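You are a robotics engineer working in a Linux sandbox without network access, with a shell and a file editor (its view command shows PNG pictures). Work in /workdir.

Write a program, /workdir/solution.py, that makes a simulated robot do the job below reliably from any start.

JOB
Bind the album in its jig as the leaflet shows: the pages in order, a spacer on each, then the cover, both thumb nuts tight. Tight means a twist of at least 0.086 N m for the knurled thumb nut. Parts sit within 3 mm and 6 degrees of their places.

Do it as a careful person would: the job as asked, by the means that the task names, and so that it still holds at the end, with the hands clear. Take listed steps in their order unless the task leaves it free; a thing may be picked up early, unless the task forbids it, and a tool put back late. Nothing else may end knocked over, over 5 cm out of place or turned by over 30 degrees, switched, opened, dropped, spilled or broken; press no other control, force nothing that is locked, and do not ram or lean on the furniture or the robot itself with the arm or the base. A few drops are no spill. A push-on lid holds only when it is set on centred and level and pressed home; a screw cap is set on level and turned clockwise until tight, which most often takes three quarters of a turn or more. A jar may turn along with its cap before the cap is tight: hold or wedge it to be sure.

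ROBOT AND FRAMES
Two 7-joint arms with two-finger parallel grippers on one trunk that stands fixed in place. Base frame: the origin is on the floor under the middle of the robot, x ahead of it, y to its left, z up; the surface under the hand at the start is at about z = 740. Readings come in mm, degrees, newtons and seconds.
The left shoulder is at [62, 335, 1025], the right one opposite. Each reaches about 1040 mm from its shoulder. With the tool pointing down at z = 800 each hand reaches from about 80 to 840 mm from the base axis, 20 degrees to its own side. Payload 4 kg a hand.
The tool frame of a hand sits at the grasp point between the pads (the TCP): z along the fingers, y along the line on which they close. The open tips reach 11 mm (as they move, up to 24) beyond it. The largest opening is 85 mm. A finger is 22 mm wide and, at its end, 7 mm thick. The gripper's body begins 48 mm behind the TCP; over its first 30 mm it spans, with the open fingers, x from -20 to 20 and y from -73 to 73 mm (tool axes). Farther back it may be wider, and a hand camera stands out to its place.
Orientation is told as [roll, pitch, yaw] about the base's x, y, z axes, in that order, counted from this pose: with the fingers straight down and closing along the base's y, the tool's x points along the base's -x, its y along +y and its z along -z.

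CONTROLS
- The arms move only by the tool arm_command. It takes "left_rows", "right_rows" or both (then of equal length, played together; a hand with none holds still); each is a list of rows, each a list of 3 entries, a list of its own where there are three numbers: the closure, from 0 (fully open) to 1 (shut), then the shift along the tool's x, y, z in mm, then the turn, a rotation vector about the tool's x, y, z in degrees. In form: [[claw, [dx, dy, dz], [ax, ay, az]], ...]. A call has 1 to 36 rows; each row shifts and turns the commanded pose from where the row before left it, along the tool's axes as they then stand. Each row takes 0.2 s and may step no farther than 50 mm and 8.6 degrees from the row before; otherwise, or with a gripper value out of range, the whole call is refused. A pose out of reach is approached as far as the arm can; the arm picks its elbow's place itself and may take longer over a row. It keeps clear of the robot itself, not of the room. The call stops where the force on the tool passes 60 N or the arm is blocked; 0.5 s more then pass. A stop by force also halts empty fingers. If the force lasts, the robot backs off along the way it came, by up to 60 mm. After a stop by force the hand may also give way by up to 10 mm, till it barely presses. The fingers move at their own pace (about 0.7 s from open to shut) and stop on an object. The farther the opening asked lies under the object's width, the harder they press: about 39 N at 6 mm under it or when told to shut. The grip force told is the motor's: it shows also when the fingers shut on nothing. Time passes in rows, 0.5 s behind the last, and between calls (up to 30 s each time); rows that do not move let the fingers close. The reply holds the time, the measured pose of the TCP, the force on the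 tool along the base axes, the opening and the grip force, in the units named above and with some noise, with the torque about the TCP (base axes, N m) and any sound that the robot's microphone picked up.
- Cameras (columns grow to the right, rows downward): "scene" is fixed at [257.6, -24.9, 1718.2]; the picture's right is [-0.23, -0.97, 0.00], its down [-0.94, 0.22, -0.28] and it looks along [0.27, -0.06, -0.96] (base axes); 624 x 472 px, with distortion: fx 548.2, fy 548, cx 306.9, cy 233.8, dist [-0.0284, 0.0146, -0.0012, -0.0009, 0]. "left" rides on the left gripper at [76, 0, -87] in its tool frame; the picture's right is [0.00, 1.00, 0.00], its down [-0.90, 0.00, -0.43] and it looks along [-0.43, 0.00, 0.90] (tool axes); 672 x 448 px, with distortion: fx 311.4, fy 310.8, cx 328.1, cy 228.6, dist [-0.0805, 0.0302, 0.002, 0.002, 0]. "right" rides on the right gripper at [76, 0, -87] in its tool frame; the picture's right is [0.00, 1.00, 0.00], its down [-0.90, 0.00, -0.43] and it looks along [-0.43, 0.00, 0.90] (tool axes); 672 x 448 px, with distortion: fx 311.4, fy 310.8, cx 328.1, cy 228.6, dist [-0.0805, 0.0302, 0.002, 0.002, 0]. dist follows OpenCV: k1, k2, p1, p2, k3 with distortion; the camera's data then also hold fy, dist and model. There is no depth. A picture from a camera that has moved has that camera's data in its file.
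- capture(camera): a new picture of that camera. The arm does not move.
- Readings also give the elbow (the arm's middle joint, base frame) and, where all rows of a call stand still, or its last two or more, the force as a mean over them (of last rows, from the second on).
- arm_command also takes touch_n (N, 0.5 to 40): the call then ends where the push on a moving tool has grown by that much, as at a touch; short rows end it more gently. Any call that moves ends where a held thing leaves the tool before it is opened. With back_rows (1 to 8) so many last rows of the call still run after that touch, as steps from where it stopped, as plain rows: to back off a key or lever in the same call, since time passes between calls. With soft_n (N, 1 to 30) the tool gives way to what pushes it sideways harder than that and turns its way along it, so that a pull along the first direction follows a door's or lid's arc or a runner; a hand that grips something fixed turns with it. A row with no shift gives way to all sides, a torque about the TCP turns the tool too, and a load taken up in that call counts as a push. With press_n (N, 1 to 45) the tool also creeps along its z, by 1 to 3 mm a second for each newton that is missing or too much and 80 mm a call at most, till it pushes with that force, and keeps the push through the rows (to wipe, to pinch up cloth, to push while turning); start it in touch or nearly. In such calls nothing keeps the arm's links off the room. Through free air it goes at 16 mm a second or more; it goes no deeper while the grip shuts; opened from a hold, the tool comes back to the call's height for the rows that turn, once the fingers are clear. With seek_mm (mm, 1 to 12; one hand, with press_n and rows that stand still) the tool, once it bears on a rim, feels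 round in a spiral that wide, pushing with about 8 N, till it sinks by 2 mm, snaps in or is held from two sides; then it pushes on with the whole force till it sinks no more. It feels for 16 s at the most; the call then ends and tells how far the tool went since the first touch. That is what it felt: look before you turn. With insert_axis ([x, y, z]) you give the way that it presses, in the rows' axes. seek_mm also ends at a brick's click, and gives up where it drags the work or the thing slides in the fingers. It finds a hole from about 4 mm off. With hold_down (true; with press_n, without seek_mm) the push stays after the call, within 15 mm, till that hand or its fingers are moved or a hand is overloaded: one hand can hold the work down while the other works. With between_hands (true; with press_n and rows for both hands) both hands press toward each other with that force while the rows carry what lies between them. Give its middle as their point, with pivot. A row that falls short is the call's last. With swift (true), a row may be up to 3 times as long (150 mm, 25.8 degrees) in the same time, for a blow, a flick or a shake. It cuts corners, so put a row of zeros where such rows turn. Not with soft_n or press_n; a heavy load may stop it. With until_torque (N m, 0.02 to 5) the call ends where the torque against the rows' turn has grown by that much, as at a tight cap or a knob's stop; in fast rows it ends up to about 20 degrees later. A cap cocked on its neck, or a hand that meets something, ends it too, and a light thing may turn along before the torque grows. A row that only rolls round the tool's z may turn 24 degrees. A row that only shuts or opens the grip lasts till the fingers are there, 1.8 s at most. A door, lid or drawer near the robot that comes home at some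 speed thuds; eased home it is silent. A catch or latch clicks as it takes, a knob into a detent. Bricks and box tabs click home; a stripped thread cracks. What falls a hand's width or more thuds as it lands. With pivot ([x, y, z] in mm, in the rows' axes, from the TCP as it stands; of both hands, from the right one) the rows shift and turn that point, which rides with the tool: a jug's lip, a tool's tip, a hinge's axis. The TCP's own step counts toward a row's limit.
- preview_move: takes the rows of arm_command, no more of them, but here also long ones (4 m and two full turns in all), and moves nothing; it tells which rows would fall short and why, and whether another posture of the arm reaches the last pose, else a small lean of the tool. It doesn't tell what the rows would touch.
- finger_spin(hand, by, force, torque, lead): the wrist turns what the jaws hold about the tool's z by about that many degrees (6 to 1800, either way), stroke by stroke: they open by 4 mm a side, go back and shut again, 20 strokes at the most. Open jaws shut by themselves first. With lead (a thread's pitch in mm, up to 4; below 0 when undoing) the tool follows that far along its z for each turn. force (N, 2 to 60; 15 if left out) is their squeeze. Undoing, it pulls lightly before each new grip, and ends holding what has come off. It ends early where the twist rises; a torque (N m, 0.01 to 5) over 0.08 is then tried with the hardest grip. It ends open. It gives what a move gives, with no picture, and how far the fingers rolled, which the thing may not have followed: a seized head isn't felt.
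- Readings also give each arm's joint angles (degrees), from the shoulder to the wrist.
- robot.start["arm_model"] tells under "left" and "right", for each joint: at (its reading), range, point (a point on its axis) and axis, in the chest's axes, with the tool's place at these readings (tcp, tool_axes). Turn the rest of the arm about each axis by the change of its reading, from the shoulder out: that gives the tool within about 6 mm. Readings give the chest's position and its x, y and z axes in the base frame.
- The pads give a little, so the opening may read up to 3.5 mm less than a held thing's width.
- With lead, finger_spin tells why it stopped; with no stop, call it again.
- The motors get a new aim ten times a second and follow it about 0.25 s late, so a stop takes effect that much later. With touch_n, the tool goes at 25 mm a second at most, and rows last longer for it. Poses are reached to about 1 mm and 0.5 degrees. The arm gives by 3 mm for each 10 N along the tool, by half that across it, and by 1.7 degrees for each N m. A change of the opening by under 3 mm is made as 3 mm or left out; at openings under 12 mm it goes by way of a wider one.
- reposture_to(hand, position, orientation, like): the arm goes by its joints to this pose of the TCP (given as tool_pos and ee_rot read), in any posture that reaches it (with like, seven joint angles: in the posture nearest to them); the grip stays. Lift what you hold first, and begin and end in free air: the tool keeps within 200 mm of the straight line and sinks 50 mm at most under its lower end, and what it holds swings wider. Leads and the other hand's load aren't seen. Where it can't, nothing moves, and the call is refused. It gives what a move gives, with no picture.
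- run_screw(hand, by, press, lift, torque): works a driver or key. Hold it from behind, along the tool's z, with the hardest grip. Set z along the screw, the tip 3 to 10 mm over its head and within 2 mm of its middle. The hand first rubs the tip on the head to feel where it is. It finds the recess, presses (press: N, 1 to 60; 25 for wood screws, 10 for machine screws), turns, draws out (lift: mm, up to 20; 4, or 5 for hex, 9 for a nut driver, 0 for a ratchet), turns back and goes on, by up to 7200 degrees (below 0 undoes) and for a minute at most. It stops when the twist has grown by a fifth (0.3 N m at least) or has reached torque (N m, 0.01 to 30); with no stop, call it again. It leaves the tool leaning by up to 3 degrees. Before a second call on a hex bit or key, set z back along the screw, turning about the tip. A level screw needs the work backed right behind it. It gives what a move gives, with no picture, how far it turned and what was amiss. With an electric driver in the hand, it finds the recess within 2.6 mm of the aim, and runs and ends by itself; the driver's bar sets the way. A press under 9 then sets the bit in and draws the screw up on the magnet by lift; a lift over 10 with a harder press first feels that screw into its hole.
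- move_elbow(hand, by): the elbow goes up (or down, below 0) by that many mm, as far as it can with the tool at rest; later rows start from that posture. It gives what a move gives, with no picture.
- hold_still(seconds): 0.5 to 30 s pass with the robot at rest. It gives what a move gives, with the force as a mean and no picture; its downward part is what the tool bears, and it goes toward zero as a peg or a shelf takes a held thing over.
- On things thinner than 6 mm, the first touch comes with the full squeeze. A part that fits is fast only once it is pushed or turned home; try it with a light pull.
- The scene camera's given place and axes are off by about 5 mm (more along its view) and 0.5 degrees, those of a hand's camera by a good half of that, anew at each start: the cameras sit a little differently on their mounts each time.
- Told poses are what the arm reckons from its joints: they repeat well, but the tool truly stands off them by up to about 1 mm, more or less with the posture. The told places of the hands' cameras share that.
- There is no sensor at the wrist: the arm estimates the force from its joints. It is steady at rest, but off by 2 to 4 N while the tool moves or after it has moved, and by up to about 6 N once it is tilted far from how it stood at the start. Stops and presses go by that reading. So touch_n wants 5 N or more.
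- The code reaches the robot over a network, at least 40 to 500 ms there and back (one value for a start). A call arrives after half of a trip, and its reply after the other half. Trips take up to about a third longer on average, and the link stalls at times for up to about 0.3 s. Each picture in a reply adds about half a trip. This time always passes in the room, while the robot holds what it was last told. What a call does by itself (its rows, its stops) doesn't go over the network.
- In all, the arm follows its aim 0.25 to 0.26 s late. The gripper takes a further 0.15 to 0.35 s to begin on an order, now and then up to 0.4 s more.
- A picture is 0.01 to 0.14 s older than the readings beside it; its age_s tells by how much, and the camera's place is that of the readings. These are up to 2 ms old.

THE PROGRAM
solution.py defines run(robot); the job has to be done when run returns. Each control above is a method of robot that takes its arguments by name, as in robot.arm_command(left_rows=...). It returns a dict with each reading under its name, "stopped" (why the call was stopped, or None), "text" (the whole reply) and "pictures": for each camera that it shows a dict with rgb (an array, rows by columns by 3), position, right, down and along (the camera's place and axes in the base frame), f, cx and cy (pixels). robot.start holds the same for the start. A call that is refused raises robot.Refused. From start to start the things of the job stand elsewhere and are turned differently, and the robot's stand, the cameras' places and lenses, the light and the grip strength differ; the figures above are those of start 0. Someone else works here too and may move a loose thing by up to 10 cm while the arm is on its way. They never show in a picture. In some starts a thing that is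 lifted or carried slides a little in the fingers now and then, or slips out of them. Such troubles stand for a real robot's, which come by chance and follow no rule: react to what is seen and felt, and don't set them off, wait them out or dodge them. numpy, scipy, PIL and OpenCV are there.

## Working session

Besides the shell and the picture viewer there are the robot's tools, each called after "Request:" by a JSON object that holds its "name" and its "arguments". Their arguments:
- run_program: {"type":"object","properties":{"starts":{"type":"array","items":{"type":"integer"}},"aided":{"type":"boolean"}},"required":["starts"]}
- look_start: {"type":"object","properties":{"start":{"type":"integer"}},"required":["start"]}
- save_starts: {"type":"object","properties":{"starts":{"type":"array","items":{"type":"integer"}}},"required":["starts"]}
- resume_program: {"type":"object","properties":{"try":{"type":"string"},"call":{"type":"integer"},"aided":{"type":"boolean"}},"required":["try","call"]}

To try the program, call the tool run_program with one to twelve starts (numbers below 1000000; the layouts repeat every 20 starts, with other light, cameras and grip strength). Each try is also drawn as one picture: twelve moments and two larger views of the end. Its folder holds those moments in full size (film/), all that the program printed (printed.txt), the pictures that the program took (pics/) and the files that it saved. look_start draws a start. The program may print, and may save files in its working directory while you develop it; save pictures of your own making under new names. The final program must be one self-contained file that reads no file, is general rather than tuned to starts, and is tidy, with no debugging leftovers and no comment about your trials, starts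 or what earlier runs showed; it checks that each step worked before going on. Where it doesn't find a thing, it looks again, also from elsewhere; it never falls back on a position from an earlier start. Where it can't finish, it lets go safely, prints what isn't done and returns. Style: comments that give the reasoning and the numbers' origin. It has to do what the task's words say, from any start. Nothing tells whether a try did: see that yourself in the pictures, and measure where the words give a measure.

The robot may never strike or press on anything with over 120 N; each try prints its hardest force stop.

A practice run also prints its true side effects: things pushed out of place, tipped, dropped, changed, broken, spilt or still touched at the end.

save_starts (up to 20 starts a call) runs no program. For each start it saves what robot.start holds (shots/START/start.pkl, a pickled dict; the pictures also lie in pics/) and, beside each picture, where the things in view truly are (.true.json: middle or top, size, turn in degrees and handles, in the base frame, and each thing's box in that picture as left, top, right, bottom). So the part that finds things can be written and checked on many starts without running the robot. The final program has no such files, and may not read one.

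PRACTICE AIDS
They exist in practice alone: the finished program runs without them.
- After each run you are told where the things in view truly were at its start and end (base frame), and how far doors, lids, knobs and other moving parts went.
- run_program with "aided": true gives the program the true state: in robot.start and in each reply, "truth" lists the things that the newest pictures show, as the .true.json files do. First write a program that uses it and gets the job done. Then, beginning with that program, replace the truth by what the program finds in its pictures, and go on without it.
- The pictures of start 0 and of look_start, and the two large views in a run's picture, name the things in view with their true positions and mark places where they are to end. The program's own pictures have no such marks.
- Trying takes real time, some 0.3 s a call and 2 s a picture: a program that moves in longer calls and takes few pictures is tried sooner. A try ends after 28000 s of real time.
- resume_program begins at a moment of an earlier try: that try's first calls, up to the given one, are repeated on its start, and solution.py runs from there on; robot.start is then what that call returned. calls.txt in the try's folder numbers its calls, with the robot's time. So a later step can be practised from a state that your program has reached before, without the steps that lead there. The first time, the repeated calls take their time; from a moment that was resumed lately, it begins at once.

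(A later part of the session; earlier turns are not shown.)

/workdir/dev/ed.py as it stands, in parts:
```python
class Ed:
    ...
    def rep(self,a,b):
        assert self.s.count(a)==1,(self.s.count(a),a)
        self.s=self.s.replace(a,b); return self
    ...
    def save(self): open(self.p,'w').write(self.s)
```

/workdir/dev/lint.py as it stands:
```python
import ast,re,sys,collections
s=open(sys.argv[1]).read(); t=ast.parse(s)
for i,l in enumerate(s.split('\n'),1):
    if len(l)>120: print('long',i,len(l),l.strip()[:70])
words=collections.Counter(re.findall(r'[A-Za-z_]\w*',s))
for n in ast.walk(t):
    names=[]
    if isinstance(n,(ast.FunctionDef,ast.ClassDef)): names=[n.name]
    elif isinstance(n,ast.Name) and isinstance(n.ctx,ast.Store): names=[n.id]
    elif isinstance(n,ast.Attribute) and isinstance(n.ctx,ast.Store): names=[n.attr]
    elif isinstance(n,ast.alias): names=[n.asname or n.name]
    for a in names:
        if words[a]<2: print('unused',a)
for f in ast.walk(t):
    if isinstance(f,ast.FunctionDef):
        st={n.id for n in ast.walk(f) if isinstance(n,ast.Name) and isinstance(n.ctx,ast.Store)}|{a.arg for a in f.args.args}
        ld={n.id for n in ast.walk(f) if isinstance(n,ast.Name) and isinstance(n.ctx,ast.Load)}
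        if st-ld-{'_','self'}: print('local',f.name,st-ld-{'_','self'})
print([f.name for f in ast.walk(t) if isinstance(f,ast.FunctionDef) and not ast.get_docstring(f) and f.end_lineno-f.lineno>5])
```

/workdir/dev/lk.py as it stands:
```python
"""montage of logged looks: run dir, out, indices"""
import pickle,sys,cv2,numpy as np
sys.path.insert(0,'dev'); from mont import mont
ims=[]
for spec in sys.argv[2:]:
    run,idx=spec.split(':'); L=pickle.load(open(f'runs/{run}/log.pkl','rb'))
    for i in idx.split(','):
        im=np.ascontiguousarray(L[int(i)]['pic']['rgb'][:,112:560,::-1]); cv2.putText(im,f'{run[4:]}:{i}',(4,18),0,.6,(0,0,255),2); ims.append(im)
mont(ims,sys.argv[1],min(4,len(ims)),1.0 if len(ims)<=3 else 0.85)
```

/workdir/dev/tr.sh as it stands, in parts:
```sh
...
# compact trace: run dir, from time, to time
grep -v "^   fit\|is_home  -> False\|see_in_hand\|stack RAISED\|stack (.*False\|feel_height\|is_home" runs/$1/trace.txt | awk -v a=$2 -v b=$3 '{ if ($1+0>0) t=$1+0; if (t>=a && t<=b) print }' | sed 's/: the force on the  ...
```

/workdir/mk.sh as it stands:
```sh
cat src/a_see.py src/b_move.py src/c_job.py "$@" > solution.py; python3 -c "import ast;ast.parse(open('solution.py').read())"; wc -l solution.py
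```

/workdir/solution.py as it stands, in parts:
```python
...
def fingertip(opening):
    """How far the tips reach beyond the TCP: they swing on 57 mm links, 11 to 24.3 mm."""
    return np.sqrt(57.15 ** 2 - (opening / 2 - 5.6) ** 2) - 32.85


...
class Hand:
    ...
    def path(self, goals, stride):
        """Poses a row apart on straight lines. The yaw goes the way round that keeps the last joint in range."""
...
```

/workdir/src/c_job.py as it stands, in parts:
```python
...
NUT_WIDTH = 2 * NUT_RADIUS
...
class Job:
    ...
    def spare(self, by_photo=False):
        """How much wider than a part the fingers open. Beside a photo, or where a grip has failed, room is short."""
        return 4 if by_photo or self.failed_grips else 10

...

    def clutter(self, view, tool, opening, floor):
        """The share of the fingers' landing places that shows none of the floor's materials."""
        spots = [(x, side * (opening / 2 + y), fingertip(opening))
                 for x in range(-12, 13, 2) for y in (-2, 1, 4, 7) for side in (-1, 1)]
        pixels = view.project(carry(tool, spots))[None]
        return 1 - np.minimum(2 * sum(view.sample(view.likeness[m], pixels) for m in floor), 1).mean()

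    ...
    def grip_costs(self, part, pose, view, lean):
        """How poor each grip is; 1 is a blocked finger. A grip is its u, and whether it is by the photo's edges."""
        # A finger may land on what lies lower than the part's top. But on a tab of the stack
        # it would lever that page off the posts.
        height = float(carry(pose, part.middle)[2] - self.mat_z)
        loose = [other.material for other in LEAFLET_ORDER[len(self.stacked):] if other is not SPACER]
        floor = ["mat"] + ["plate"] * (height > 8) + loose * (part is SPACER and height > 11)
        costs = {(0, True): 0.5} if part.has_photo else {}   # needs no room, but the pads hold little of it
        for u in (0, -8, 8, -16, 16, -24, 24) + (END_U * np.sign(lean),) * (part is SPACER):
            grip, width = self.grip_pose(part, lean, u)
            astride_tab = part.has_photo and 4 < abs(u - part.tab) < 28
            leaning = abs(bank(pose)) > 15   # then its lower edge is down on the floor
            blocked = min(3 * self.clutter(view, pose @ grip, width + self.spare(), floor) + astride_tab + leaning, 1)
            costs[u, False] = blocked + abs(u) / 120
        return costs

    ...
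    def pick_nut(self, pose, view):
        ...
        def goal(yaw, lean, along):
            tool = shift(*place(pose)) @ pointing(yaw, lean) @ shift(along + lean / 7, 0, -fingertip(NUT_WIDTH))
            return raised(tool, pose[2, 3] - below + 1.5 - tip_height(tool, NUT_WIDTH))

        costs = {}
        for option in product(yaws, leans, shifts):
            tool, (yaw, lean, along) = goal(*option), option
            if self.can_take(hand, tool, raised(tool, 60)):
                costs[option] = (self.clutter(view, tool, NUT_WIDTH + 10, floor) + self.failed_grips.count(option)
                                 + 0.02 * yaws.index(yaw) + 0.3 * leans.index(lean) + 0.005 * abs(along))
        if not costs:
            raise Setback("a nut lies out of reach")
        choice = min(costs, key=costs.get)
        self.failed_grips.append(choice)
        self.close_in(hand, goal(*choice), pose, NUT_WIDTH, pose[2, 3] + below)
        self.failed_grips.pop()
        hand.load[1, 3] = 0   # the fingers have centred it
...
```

Request:
{"name": "run_program", "arguments": {"starts": [1,3,5,6], "aided": true}}

```text
start 1: the program ran to its end; ended at 546 s after 320 calls; force stops 0; side effects: none; picture: runs/044_start1/film.png
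truly, at the start (base frame, mm): pink album page middle [470.0, -302.0, 760.0], turned -88.0 degrees; spacer strip middle [470.0, 117.0, 759.0], turned -90.0 degrees; green album page middle [470.0, 191.0, 760.0], turned -92.0 degrees; spacer strip middle [470.0, 270.0, 759.0], turned -90.0 degrees; yellow album page middle [470.0, 44.0, 760.0], turned -89.0 degrees; spacer strip middle [470.0, -378.0, 759.0], turned -90.0 degrees; front cover middle [470.0, -205.0, 759.0], turned -91.0 degrees; knurled thumb nut middle [351.0, -121.0, 754.0], turned 127.0 degrees; knurled thumb nut middle [384.0, -345.0, 754.0], turned -26.0 degrees; back cover middle [470.0, -80.0, 771.0], turned -90.0 degrees; album project board middle [430.0, -80.0, 750.0], turned -90.0 degrees; album leaflet middle [732.0, -90.0, 873.0], turned -94.0 degrees
truly, at the end (base frame, mm): pink album page middle [469.0, -84.0, 762.0], turned -90.0 degrees; spacer strip middle [469.0, -60.0, 763.0], turned 90.0 degrees; green album page middle [469.0, -83.0, 767.0], turned -90.0 degrees; yellow album page middle [469.0, -83.0, 772.0], turned -90.0 degrees; front cover middle [470.0, -79.0, 776.0], turned -90.0 degrees; knurled thumb nut middle [351.0, -121.0, 754.0], turned 127.0 degrees; knurled thumb nut middle [384.0, -345.0, 754.0], turned -26.0 degrees
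Trying again: forced drop.
Trying again: forced drop.
Trying again: forced drop.
Trying again: forced drop.
Trying again: forced drop.
Trying again: forced drop.
Trying again: forced drop.
The album is bound.

start 3: the program ran to its end; ended at 645 s after 385 calls; force stops 0; side effects: none; picture: runs/044_start3/film.png
truly, at the start (base frame, mm): pink album page middle [520.0, -352.0, 760.0], turned -88.0 degrees; spacer strip middle [520.0, 67.0, 759.0], turned -90.0 degrees; green album page middle [520.0, 141.0, 760.0], turned -92.0 degrees; spacer strip middle [520.0, 220.0, 759.0], turned -90.0 degrees; yellow album page middle [520.0, -6.0, 760.0], turned -89.0 degrees; spacer strip middle [520.0, -428.0, 759.0], turned -90.0 degrees; front cover middle [520.0, -255.0, 759.0], turned -91.0 degrees; knurled thumb nut middle [435.0, -356.0, 754.0], turned -171.0 degrees; knurled thumb nut middle [400.0, -427.0, 754.0], turned 98.0 degrees; back cover middle [520.0, -130.0, 771.0], turned -90.0 degrees; album project board middle [480.0, -130.0, 750.0], turned -90.0 degrees; album leaflet middle [834.0, -123.0, 873.0], turned -77.0 degrees
truly, at the end (base frame, mm): pink album page middle [520.0, -135.0, 762.0], turned -90.0 degrees; spacer strip middle [384.0, 48.0, 749.0], turned -90.0 degrees; green album page middle [520.0, 141.0, 760.0], turned -92.0 degrees; spacer strip middle [520.0, 220.0, 759.0], turned -90.0 degrees; yellow album page middle [520.0, -7.0, 760.0], turned -89.0 degrees; spacer strip middle [520.0, -428.0, 759.0], turned -90.0 degrees; front cover middle [521.0, -255.0, 759.0], turned -90.0 degrees; knurled thumb nut middle [435.0, -356.0, 754.0], turned -171.0 degrees; knurled thumb nut middle [400.0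, -427.0, 754.0], turned 98.0 degrees
Trying again: forced drop.
Trying again: forced drop.
Trying again: the fingers do not hold it.
Stopped, as a step failed too often. Not done: spacer, green page, spacer, yellow page, spacer, cover, thumb nut, thumb nut.

start 5: the program ran to its end; ended at 1247 s after 661 calls; force stops 0; side effects: none; picture: runs/044_start5/film.png
truly, at the start (base frame, mm): pink album page middle [670.0, -402.0, 760.0], turned -88.0 degrees; spacer strip middle [670.0, 17.0, 759.0], turned -90.0 degrees; green album page middle [670.0, 91.0, 760.0], turned -92.0 degrees; spacer strip middle [670.0, 170.0, 759.0], turned -90.0 degrees; yellow album page middle [670.0, -56.0, 760.0], turned -89.0 degrees; spacer strip middle [670.0, -478.0, 759.0], turned -90.0 degrees; front cover middle [670.0, -305.0, 759.0], turned -91.0 degrees; knurled thumb nut middle [530.0, -264.0, 754.0], turned 6.0 degrees; knurled thumb nut middle [552.0, -69.0, 754.0], turned 53.0 degrees; album project board middle [630.0, -180.0, 750.0], turned -90.0 degrees; back cover middle [670.0, -180.0, 771.0], turned -90.0 degrees
truly, at the end (base frame, mm): pink album page middle [669.0, -185.0, 762.0], turned -90.0 degrees; green album page middle [669.0, -185.0, 767.0], turned -90.0 degrees; spacer strip middle [670.0, -161.0, 768.0], turned -90.0 degrees; yellow album page middle [670.0, -185.0, 772.0], turned -90.0 degrees; spacer strip middle [670.0, -294.0, 762.0], turned -90.0 degrees; front cover middle [670.0, -305.0, 759.0], turned -91.0 degrees; knurled thumb nut middle [530.0, -264.0, 754.0], turned 6.0 degrees; knurled thumb nut middle [552.0, -69.0, 754.0], turned 53.0 degrees
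Trying again: forced drop.
Trying again: forced drop.
Trying again: forced drop.
Trying again: forced drop.
Trying again: forced drop.
Trying again: no spacer was found.
Trying again: no spacer was found.
Trying again: no spacer was found.
Trying again: no spacer was found.
Trying again: no spacer was found.
Trying again: no spacer was found.
Trying again: no spacer was found.
Trying again: no spacer was found.
Trying again: no spacer was found.
Trying again: no spacer was found.
Trying again: no spacer was found.
Trying again: no spacer was found.
Trying again: no spacer was found.
Trying again: no spacer was found.
Trying again: no spacer was found.
Trying again: no spacer was found.
Trying again: no spacer was found.
Trying again: no spacer was found.
Trying again: no spacer was found.
Trying again: no spacer was found.
Stopped, as a step failed too often. Not done: spacer, cover, thumb nut, thumb nut.

start 6: the program ran to its end; ended at 613 s after 375 calls; force stops 0; side effects: none; picture: runs/044_start6/film.png
truly, at the start (base frame, mm): pink album page middle [670.0, -302.0, 760.0], turned -88.0 degrees; spacer strip middle [670.0, 117.0, 759.0], turned -90.0 degrees; green album page middle [670.0, 191.0, 760.0], turned -92.0 degrees; spacer strip middle [670.0, 270.0, 759.0], turned -90.0 degrees; yellow album page middle [670.0, 44.0, 760.0], turned -89.0 degrees; spacer strip middle [670.0, -378.0, 759.0], turned -90.0 degrees; front cover middle [670.0, -205.0, 759.0], turned -91.0 degrees; knurled thumb nut middle [583.0, 78.0, 754.0], turned -156.0 degrees; knurled thumb nut middle [501.0, -237.0, 754.0], turned -41.0 degrees; album project board middle [630.0, -80.0, 750.0], turned -90.0 degrees; back cover middle [670.0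, -80.0, 771.0], turned -90.0 degrees
truly, at the end (base frame, mm): pink album page middle [671.0, -85.0, 762.0], turned -90.0 degrees; spacer strip middle [672.0, -44.0, 761.0], turned -90.0 degrees; green album page middle [670.0, 191.0, 760.0], turned -92.0 degrees; spacer strip middle [670.0, 270.0, 759.0], turned -90.0 degrees; yellow album page middle [670.0, 44.0, 760.0], turned -89.0 degrees; spacer strip middle [671.0, -61.0, 763.0], turned -90.0 degrees; front cover middle [670.0, -205.0, 759.0], turned -91.0 degrees; knurled thumb nut middle [583.0, 78.0, 754.0], turned -156.0 degrees; knurled thumb nut middle [501.0, -237.0, 754.0], turned -41.0 degrees
Trying again: forced drop.
Trying again: forced drop.
Trying again: the fingers do not hold it.
Trying again: the fingers do not hold it.
Stopped, as a step failed too often. Not done: spacer, green page, spacer, yellow page, spacer, cover, thumb nut, thumb nut.
```

```bash
cd /workdir && for s in 3 6; do echo == $s; grep -v -e "fit " -e "look " -e is_home -e "stack RAISED" -e "stack (" runs/044_start$s/trace.txt | tac | awk '{print} /FORCED DROP/{exit}' | tac | head -36 | sed 's/stopped in row.*asked; the c* *//; s/inspect_part.*->/insp/' | cut -c1-150; done
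```

```text
== 3
   FORCED DROP spacer s 0.18 still [520.43  34.44 798.19  -0.23   0.05   0.75]
158 insp ([519.74  33.08 762.87  -0.    -1.56   1.03])
   costs [0.0, 0.4, 0.2, 0.9, 0.7, 1.0, 0.9]
   stop right [520.1, 33.5, 783.8] [-1.6, -1.1, 3.3] [-0.13, -0.19, 0.12] 26.0
   GRIP tips [ 0.4  0.  -3.2] F [-1.1, 0.0, 4.2] w 25.5 -> 8.1 of 16.0 F [-0.7, -1.5, 6.5]
167 pick_part RAISED the fingers do not hold it
176 insp ([519.43  31.83 760.38   0.    -0.01   0.99])
   costs [0.6, 0.8, 0.7, 1.1, 1.1, 1.2, 1.2, 0.7]
   stop right [514.9, 36.0, 786.5] [-2.6, 0.5, 2.6] [-0.24, -0.14, 0.16] 0.0
184 drag_aside  -> None
191 insp ([520.26  38.39 760.69  -0.     0.14   1.58])
   costs [1.0, 1.1, 1.1, 1.1, 1.1, 1.2, 1.2, 0.8]
   stop right [515.6, 42.4, 786.5] [-1.3, 0.1, 1.8] [-0.07, -0.19, 0.1] 0.0
199 drag_aside  -> None
205 insp ([520.49  43.25 760.94   0.    -0.21   2.01])
   costs [0.7, 0.8, 1.1, 1.1, 1.1, 1.2, 1.2, 0.8]
   GRIP tips [56.  -0.4 -5. ] F [-1.2, 0.7, 2.0] w 19.6 -> 16.0 of 16.0 F [-1.2, 0.3, 1.6]
214 pick_part  -> None ['load', '[-53.63   0.     7.41 178.94   0.3   19.28]']
225 lay_down  -> None
230 insp ([384.69  48.18 751.79  -0.    -0.26  -0.05])
   costs [0.7, 0.8, 0.8, 0.9, 0.9, 0.9, 0.9, 0.8]
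   GRIP tips [55.5  0.9 -1.8] F [-2.7, -2.0, 9.0] w 20.4 -> 16.0 of 16.0 F [-2.0, -0.5, 8.1]
243 pick_part  -> None ['load', '[-53.93   0.    11.11 178.92   0.4   18.49]']
253 lay_down  -> None
259 insp ([382.93  47.06 751.26   0.    -0.2    0.83])
   costs [0.7, 0.8, 0.8, 0.9, 0.9, 0.9, 0.9, 0.8]
   stop right [433.5, 48.1, 773.8] [-1.4, -0.3, 2.4] [-0.19, -0.03, 0.19] 19.6
   GRIP tips [55.8  0.4 -1.2] F [-1.0, -0.3, 3.8] w 19.6 -> 16.0 of 16.0 F [-0.9, -0.2, 4.2]
269 pick_part  -> None ['load', '[ -54.36    0.     11.49 -179.01    0.04  -18.81]']
280 lay_down  -> None
285 insp ([384.85  48.34 752.07   0.    -0.2    0.56])
   costs [0.7, 0.8, 0.8, 0.9, 0.9, 0.9, 0.9, 0.8]
   stop right [436.1, 48.9, 774.0] [-2.2, -0.2, 1.7] [-0.07, -0.04, 0.17] 20.4
   GRIP tips [56.5  0.2 -1.9] F [-2.3, -0.3, 3.2] w 20.4 -> 16.0 of 16.0 F [-1.8, 0.0, 3.9]
297 pick_part  -> None ['load', '[ -54.87    0.     10.66 -179.01    0.09  -18.81]']
307 lay_down  -> None
== 6
   FORCED DROP spacer s 0.93 still [670.45 -48.36 796.54   0.15  -0.42  -0.14]
162 insp ([671.67 -47.68 761.79  -0.     0.24  -0.02])
   costs [1.0, 1.1, 1.1, 1.1, 1.1, 1.2, 1.2]
   stop right [671.9, -43.6, 786.9] [1.4, -2.5, -0.5] [0.26, 0.14, -0.02] 0.0
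169 drag_aside  -> None
176 insp ([673.07 -46.81 761.87  -0.     0.78   0.07])
   costs [1.0, 1.1, 1.1, 1.1, 1.1, 1.2, 1.2, 1.4]
   stop right [668.4, -42.4, 788.3] [0.5, -0.6, 0.1] [0.11, 0.03, -0.05] 0.0
185 drag_aside  -> None
192 insp ([672.93 -46.68 761.28  -0.     0.93   0.06])
   costs [1.0, 1.1, 1.1, 1.1, 1.1, 1.2, 1.2, 1.4]
   stop right [669.6, -46.9, 787.5] [0.2, -3.4, -0.4] [0.41, 0.02, -0.02] 20.3
   GRIP tips [ 1.7 -0.2  2.3] F [-0.3, -3.8, 1.3] w 20.3 -> 7.4 of 16.0 F [0.3, -3.8, 2.3]
200 pick_part RAISED the fingers do not hold it
207 insp None
213 insp ([ 670.66 -377.59  760.6    -0.     -0.37   -0.09])
   costs [0.7, 1.0, 1.0, 1.1, 1.1, 1.2, 1.2, 0.8]
   GRIP tips [56.2  0.  -4.3] F [-1.2, -2.1, -1.4] w 20.3 -> 16.0 of 16.0 F [-1.0, -1.9, -1.4]
223 pick_part  -> None ['load', '[-54.06   0.     8.35 178.64  -0.27  18.78]']
234 lay_down  -> None
239 insp ([ 535.77 -300.43  750.84    0.      0.     -0.07])
   costs [0.7, 0.8, 0.8, 0.9, 0.9, 0.9, 0.9, 0.8]
   stop right [586.7, -300.8, 773.9] [-0.4, -1.7, -0.5] [0.15, -0.2, -0.06] 20.3
   GRIP tips [56.  -0.3 -0.7] F [-0.7, -1.8, 1.0] w 20.3 -> 16.0 of 16.0 F [-1.8, -1.5, 3.5]
249 pick_part  -> None ['load', '[ -54.62    0.     11.97 -178.98    0.52  -18.81]']
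259 lay_down  -> None
265 insp ([ 534.8  -300.57  751.01   -0.     -0.23   -0.42])
   costs [0.7, 0.8, 0.8, 0.9, 0.9, 0.9, 0.9, 0.8]
   GRIP tips [55.8  0.1 -0.7] F [-1.8, -2.0, 5.0] w 19.9 -> 16.0 of 16.0 F [-1.5, -3.8, 6.4]
277 pick_part  -> None ['load', '[-54.45   0.    12.02 178.85  -0.25  18.64]']
287 lay_down  -> None
292 insp ([ 534.79 -299.16  751.02   -0.     -0.42   -0.99])
   costs [0.7, 0.8, 0.8, 0.9, 0.9, 0.9, 0.9, 0.8]
   stop right [585.7, -299.8, 773.7] [1.3, -1.6, -2.7] [0.14, 0.15, -0.03] 19.5
   GRIP tips [56.2  0.1 -1.1] F [1.2, -1.9, -1.2] w 19.5 -> 16.0 of 16.0 F [0.6, -2.4, 0.9]
302 pick_part  -> None ['load', '[ -54.77    0.     11.73 -179.04    0.17  -18.5 ]']
```

```bash
cd /workdir && for s in 3 6; do grep -e "FORCED" -e "look " runs/044_start$s/trace.txt | tac | awk '{print} /FORCED DROP/{exit}' | tac | head -3 | cut -c1-30; done; grep -e "FORCED" -e "look " runs/044_start5/trace.txt | tac | awk '{print} /FORCED DROP/{exit}' | tac | head -3 | cut -c1-90
```

```text
   FORCED DROP spacer s 0.18 s
   look 16 right [21, 54, -36,
   look 17 right [26, 47, -28,
   FORCED DROP spacer s 0.93 s
   look 17 right [18, 63, -21,
   look 18 right [11, 59, -21,
   FORCED DROP yellow page s 0.73 still [ 669.85 -126.38  796.09    0.21   -0.18    0.9 ]
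   look 41 right [9, 57, -18, 57, 16, 68, -25]
   look 42 right [36, 64, 2, 51, 37, 80, -42]
```

```bash
cd /workdir && grep -n "FORCED" runs/044_start5/trace.txt | cut -c1-100; grep -v -e "fit " -e is_home runs/044_start5/trace.txt | awk '/FORCED DROP yellow/{f=1} f' | sed 's/stopped in row.*asked; the c* *//; s/inspect_part.*->/insp/' | cut -c1-110 | head -40; python3 dev/lk.py pics/f44.png 044_start3:16,17,19 044_start6:17,18,20,22 044_start5:41
```

```text
28:   FORCED DROP pink page s 0.52 still [ 669.44 -265.85  797.12   -0.07   -0.25    1.54]
63:   FORCED DROP spacer s 0.97 still [ 670.16 -156.49  796.73    0.03   -0.05   -0.17]
136:   FORCED DROP green page s 0.99 still [ 671.04 -158.85  795.65   -0.03   -0.11   -2.11]
155:   FORCED DROP spacer s 0.58 still [ 670.57 -292.65  798.27   -0.21   -0.23   -0.05]
207:   FORCED DROP yellow page s 0.73 still [ 669.85 -126.38  796.09    0.21   -0.18    0.9 ]
   FORCED DROP yellow page s 0.73 still [ 669.85 -126.38  796.09    0.21   -0.18    0.9 ]
322 stack RAISED forced drop
   look 41 right [9, 57, -18, 57, 16, 68, -25]
326 insp ([ 667.93 -128.72  762.77  -38.39    0.2     0.07])
   costs [0.5, 1.0, 1.1, 1.1, 1.1, 1.1, 1.2, 1.2]
   GRIP tips [  1.8 -26.4   2.9] F [-0.5, 3.3, 5.7] w 32.5 -> 30.0 of 32.0 F [1.0, 3.1, 5.6]
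339 pick_part  -> None ['load', '[ -2.36 -27.    25.94 178.72   0.13  18.9 ]']
   look 42 right [36, 64, 2, 51, 37, 80, -42]
339 see_in_hand  -> None ['load', '[  -1.82  -27.7    24.96 -178.87   -0.35  -18.02]']
   look 43 right [6, 49, -17, 79, 23, 44, -31]
342 see_in_hand  -> None ['load', '[ -1.84 -27.7   24.95 179.08   0.29  17.89]']
353 thread_on_posts  -> None
353 stack (yellow page) -> False
   look 44 right [6, 47, -17, 77, 22, 47, -30]
356 insp ([ 669.78 -162.54  772.37   -0.38   -0.3     0.04])
   stop right [670.1, -161.2, 795.3] [1.5, -0.4, 0.0] [0.07, 0.35, -0.06] 0.0
362 feel_height ([ 670.16 -161.28  759.65] 772.37 771.65 6.00) -> 771.26
362 stack (yellow page) -> True
   look 45 right [-24, 17, -24, 94, 7, 55, -1]
   look 46 right [27, 33, -24, 69, 25, 70, -53]
370 survey  -> None
   look 47 right [-24, 27, -27, 94, 16, 47, -8]
   look 48 right [27, 40, -20, 69, 25, 63, -51]
380 survey  -> None
   look 49 right [-26, 12, -23, 109, 5, 46, 2]
   look 50 right [27, 30, -27, 84, 28, 62, -62]
390 survey  -> None
   look 51 right [-9, 52, -26, 70, 23, 62, -19]
   look 52 right [-16, 52, -27, 70, 24, 62, -13]
398 insp ([ 650.56 -389.9   762.87    8.09  -33.83  -72.35])
   look 53 right [-10, 50, -8, 70, 7, 61, -78]
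   look 54 right [-13, 42, -8, 86, 7, 52, -76]
404 insp ([ 658.47 -307.    776.64   13.38  -25.48  -23.38])
   look 55 right [-4, 44, -16, 82, 25, 48, -50]
407 insp None
407 stack RAISED no spacer was found
   look 56 right [-32, 18, -35, 94, 13, 56, -6]
   look 57 right [22, 35, -32, 69, 30, 72, -56]
416 survey  -> None
   look 58 right [-29, 29, -35, 94, 22, 48, -13]
```

View /workdir/pics/f44.png

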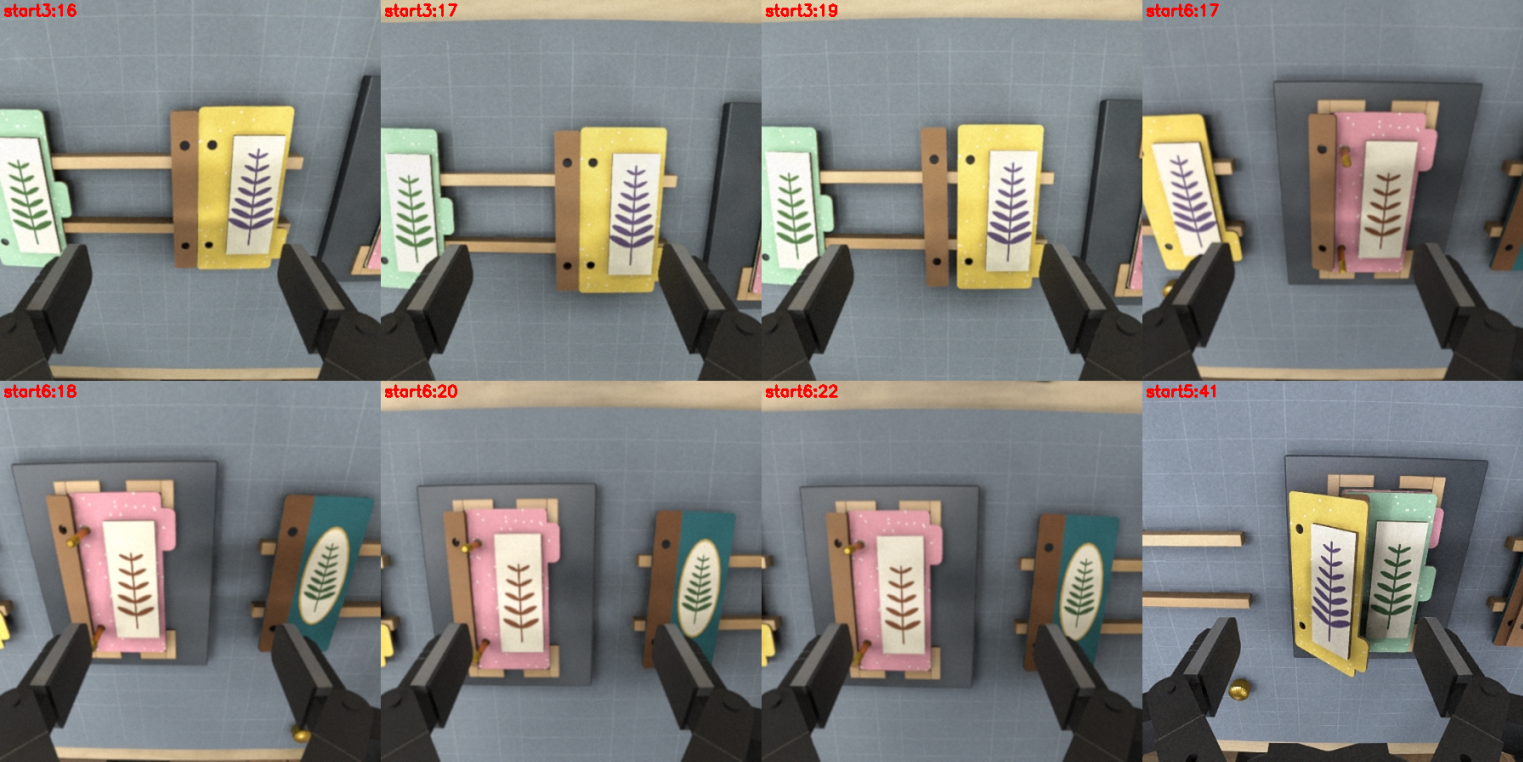

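```bash
cd /workdir && python3 - <<'E'
import sys; sys.path.insert(0,'dev')
from ed import Ed
e=Ed('src/c_job.py')
e.rep('''    def clutter(self, view, tool, opening, floor):
        """The share of the fingers' landing places that shows none of the floor's materials."""
        spots = [(x, side * (opening / 2 + y), fingertip(opening))
                 for x in range(-12, 13, 2) for y in (-2, 1, 4, 7) for side in (-1, 1)]
''','''    def clutter(self, view, tool, width, floor, spare=10):
        """The share of the fingers' landing places beside a thing that shows none of the floor's materials."""
        spots = [(x, side * (width / 2 + y), fingertip(width + spare))
                 for x in range(-12, 13, 2) for y in np.linspace(3, spare / 2 + 7, 4) for side in (-1, 1)]
''')
e.rep("self.clutter(view, pose @ grip, width + self.spare(), floor)","self.clutter(view, pose @ grip, width, floor, self.spare())")
e.rep("self.clutter(view, tool, NUT_WIDTH + 10, floor)","self.clutter(view, tool, NUT_WIDTH, floor)")
e.save()
E
sh mk.sh; python3 dev/lint.py solution.py; awk '/FORCED DROP spacer s 0.93/{f=1} f' runs/044_start6/trace.txt | grep -e "fit " -e look | head -50 | cut -c1-90 | awk '{printf "%s |", $0; if (NR%2==0) print ""}' | sed 's/  */ /g'
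```

```text
1437 solution.py
['run', '__init__', '__init__', '__init__', '__init__', '__init__']
 look 17 right [18, 63, -21, 44, 19, 75, -33] | fit spacer [673.82 -48.14 767.03 -2.39 -2.5 -0.28] 0.81 |
 fit spacer [673.83 -48.15 767.04 -2.06 -2.51 -0.27] 0.81 | fit spacer [673.84 -48.15 767.08 -2.01 -2.52 -0.27] 0.81 |
 fit spacer [673.87 -48.16 767.16 -1.95 -2.58 -0.28] 0.81 | fit spacer [673.81 -48.14 767.03 -2.44 -2.47 -0.27] 0.81 |
 fit spacer [673.81 -48.14 767. -2.48 -2.47 -0.28] 0.81 | fit spacer [673.84 -48.15 767.09 -2.08 -2.51 -0.27] 0.80 |
 fit spacer [673.85 -48.15 767.12 -2.1 -2.57 -0.28] 0.80 | fit spacer [673.8 -48.15 767.06 -2.18 -2.56 -0.27] 0.81 |
 fit spacer [673.82 -48.14 767.05 -2.34 -2.5 -0.27] 0.81 | fit spacer [673.82 -48.14 767.04 -2.4 -2.5 -0.28] 0.81 |
 fit spacer [673.82 -48.14 767.04 -2.37 -2.5 -0.27] 0.81 | look 18 right [11, 59, -21, 54, 19, 70, -29] |
 fit spacer [671.67 -47.68 761.79 -7.86 0.24 -0. ] 0.76 | look 19 right [20, 54, -18, 64, 25, 55, -42] |
 fit spacer [673.53 -47.07 766.45 -3.6 -2.8 -0.24] 0.86 | look 20 right [12, 50, -18, 72, 25, 50, -38] |
 fit spacer [673.07 -46.81 761.87 -7.74 0.78 0.13] 0.86 | look 21 right [20, 54, -16, 64, 23, 55, -40] |
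 fit spacer [673.86 -47.02 767.48 -3.88 -3.51 -0.35] 0.81 | fit spacer [673.85 -47.02 767.46 -3.89 -3.52 -0.35] 0.81 |
 fit spacer [673.84 -47.02 767.46 -3.9 -3.55 -0.35] 0.81 | fit spacer [673.85 -47.02 767.5 -3.89 -3.57 -0.35] 0.81 |
 fit spacer [673.84 -47.01 767.46 -3.93 -3.52 -0.35] 0.81 | fit spacer [673.84 -47.01 767.44 -3.93 -3.55 -0.35] 0.81 |
 fit spacer [673.88 -47.07 767.53 0.05 -3.16 -0.21] 0.79 | fit spacer [673.95 -47.07 767.58 0.06 -3.18 -0.21] 0.78 |
 fit spacer [673.8 -47.02 767.46 -3.85 -3.62 -0.35] 0.79 | fit spacer [673.92 -47.07 767.57 0.06 -3.22 -0.21] 0.78 |
 fit spacer [673.84 -47.02 767.48 -3.84 -3.55 -0.35] 0.81 | fit spacer [673.85 -47.02 767.5 -3.88 -3.58 -0.35] 0.81 |
 look 22 right [13, 50, -16, 72, 22, 50, -35] | fit spacer [672.93 -46.68 761.28 -7.31 0.92 0.12] 0.82 |
 look 23 right [20, 54, -16, 65, 23, 54, -40] | fit spacer [674.22 -44.43 768.51 -2.87 -4.92 -0.89] 0.69 |
 fit spacer [674.21 -44.43 768.5 -2.91 -4.91 -0.89] 0.69 | fit spacer [673.27 -44.4 767.66 0.25 -5.74 -0.83] 0.70 |
 fit spacer [673.27 -44.4 767.69 0.24 -5.75 -0.83] 0.72 | fit spacer [674.22 -44.43 768.51 -2.94 -4.88 -0.89] 0.70 |
 fit spacer [674.17 -44.42 768.45 -2.96 -4.95 -0.9 ] 0.69 | fit spacer [673.27 -44.4 767.64 0.14 -5.72 -0.84] 0.70 |
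 fit spacer [674.4 -44.53 769.04 0.79 -4.33 -0.65] 0.72 | fit spacer [673.27 -44.4 767.67 0.29 -5.74 -0.83] 0.70 |
 fit spacer [674.48 -44.48 769.04 -2.53 -4.46 -0.81] 0.71 | fit spacer [674.25 -44.43 768.57 -2.79 -4.88 -0.88] 0.67 |
 fit spacer [674.33 -44.46 768.86 -2.63 -4.63 -0.84] 0.71 | look 24 right [-17, 47, -21, 82, 21, 43, -10] |
 fit spacer [ 670.79 -377.64 761.94 0.64 -1.61 -0.11] 0.99 | look 25 right [-10, 46, -20, 83, 23, 43, -19] |
```

```bash
cd /workdir && cp -r src dev/src_045 && sh mk.sh dev/debug.py dev/drop.py
```

```text
1550 solution.py
```

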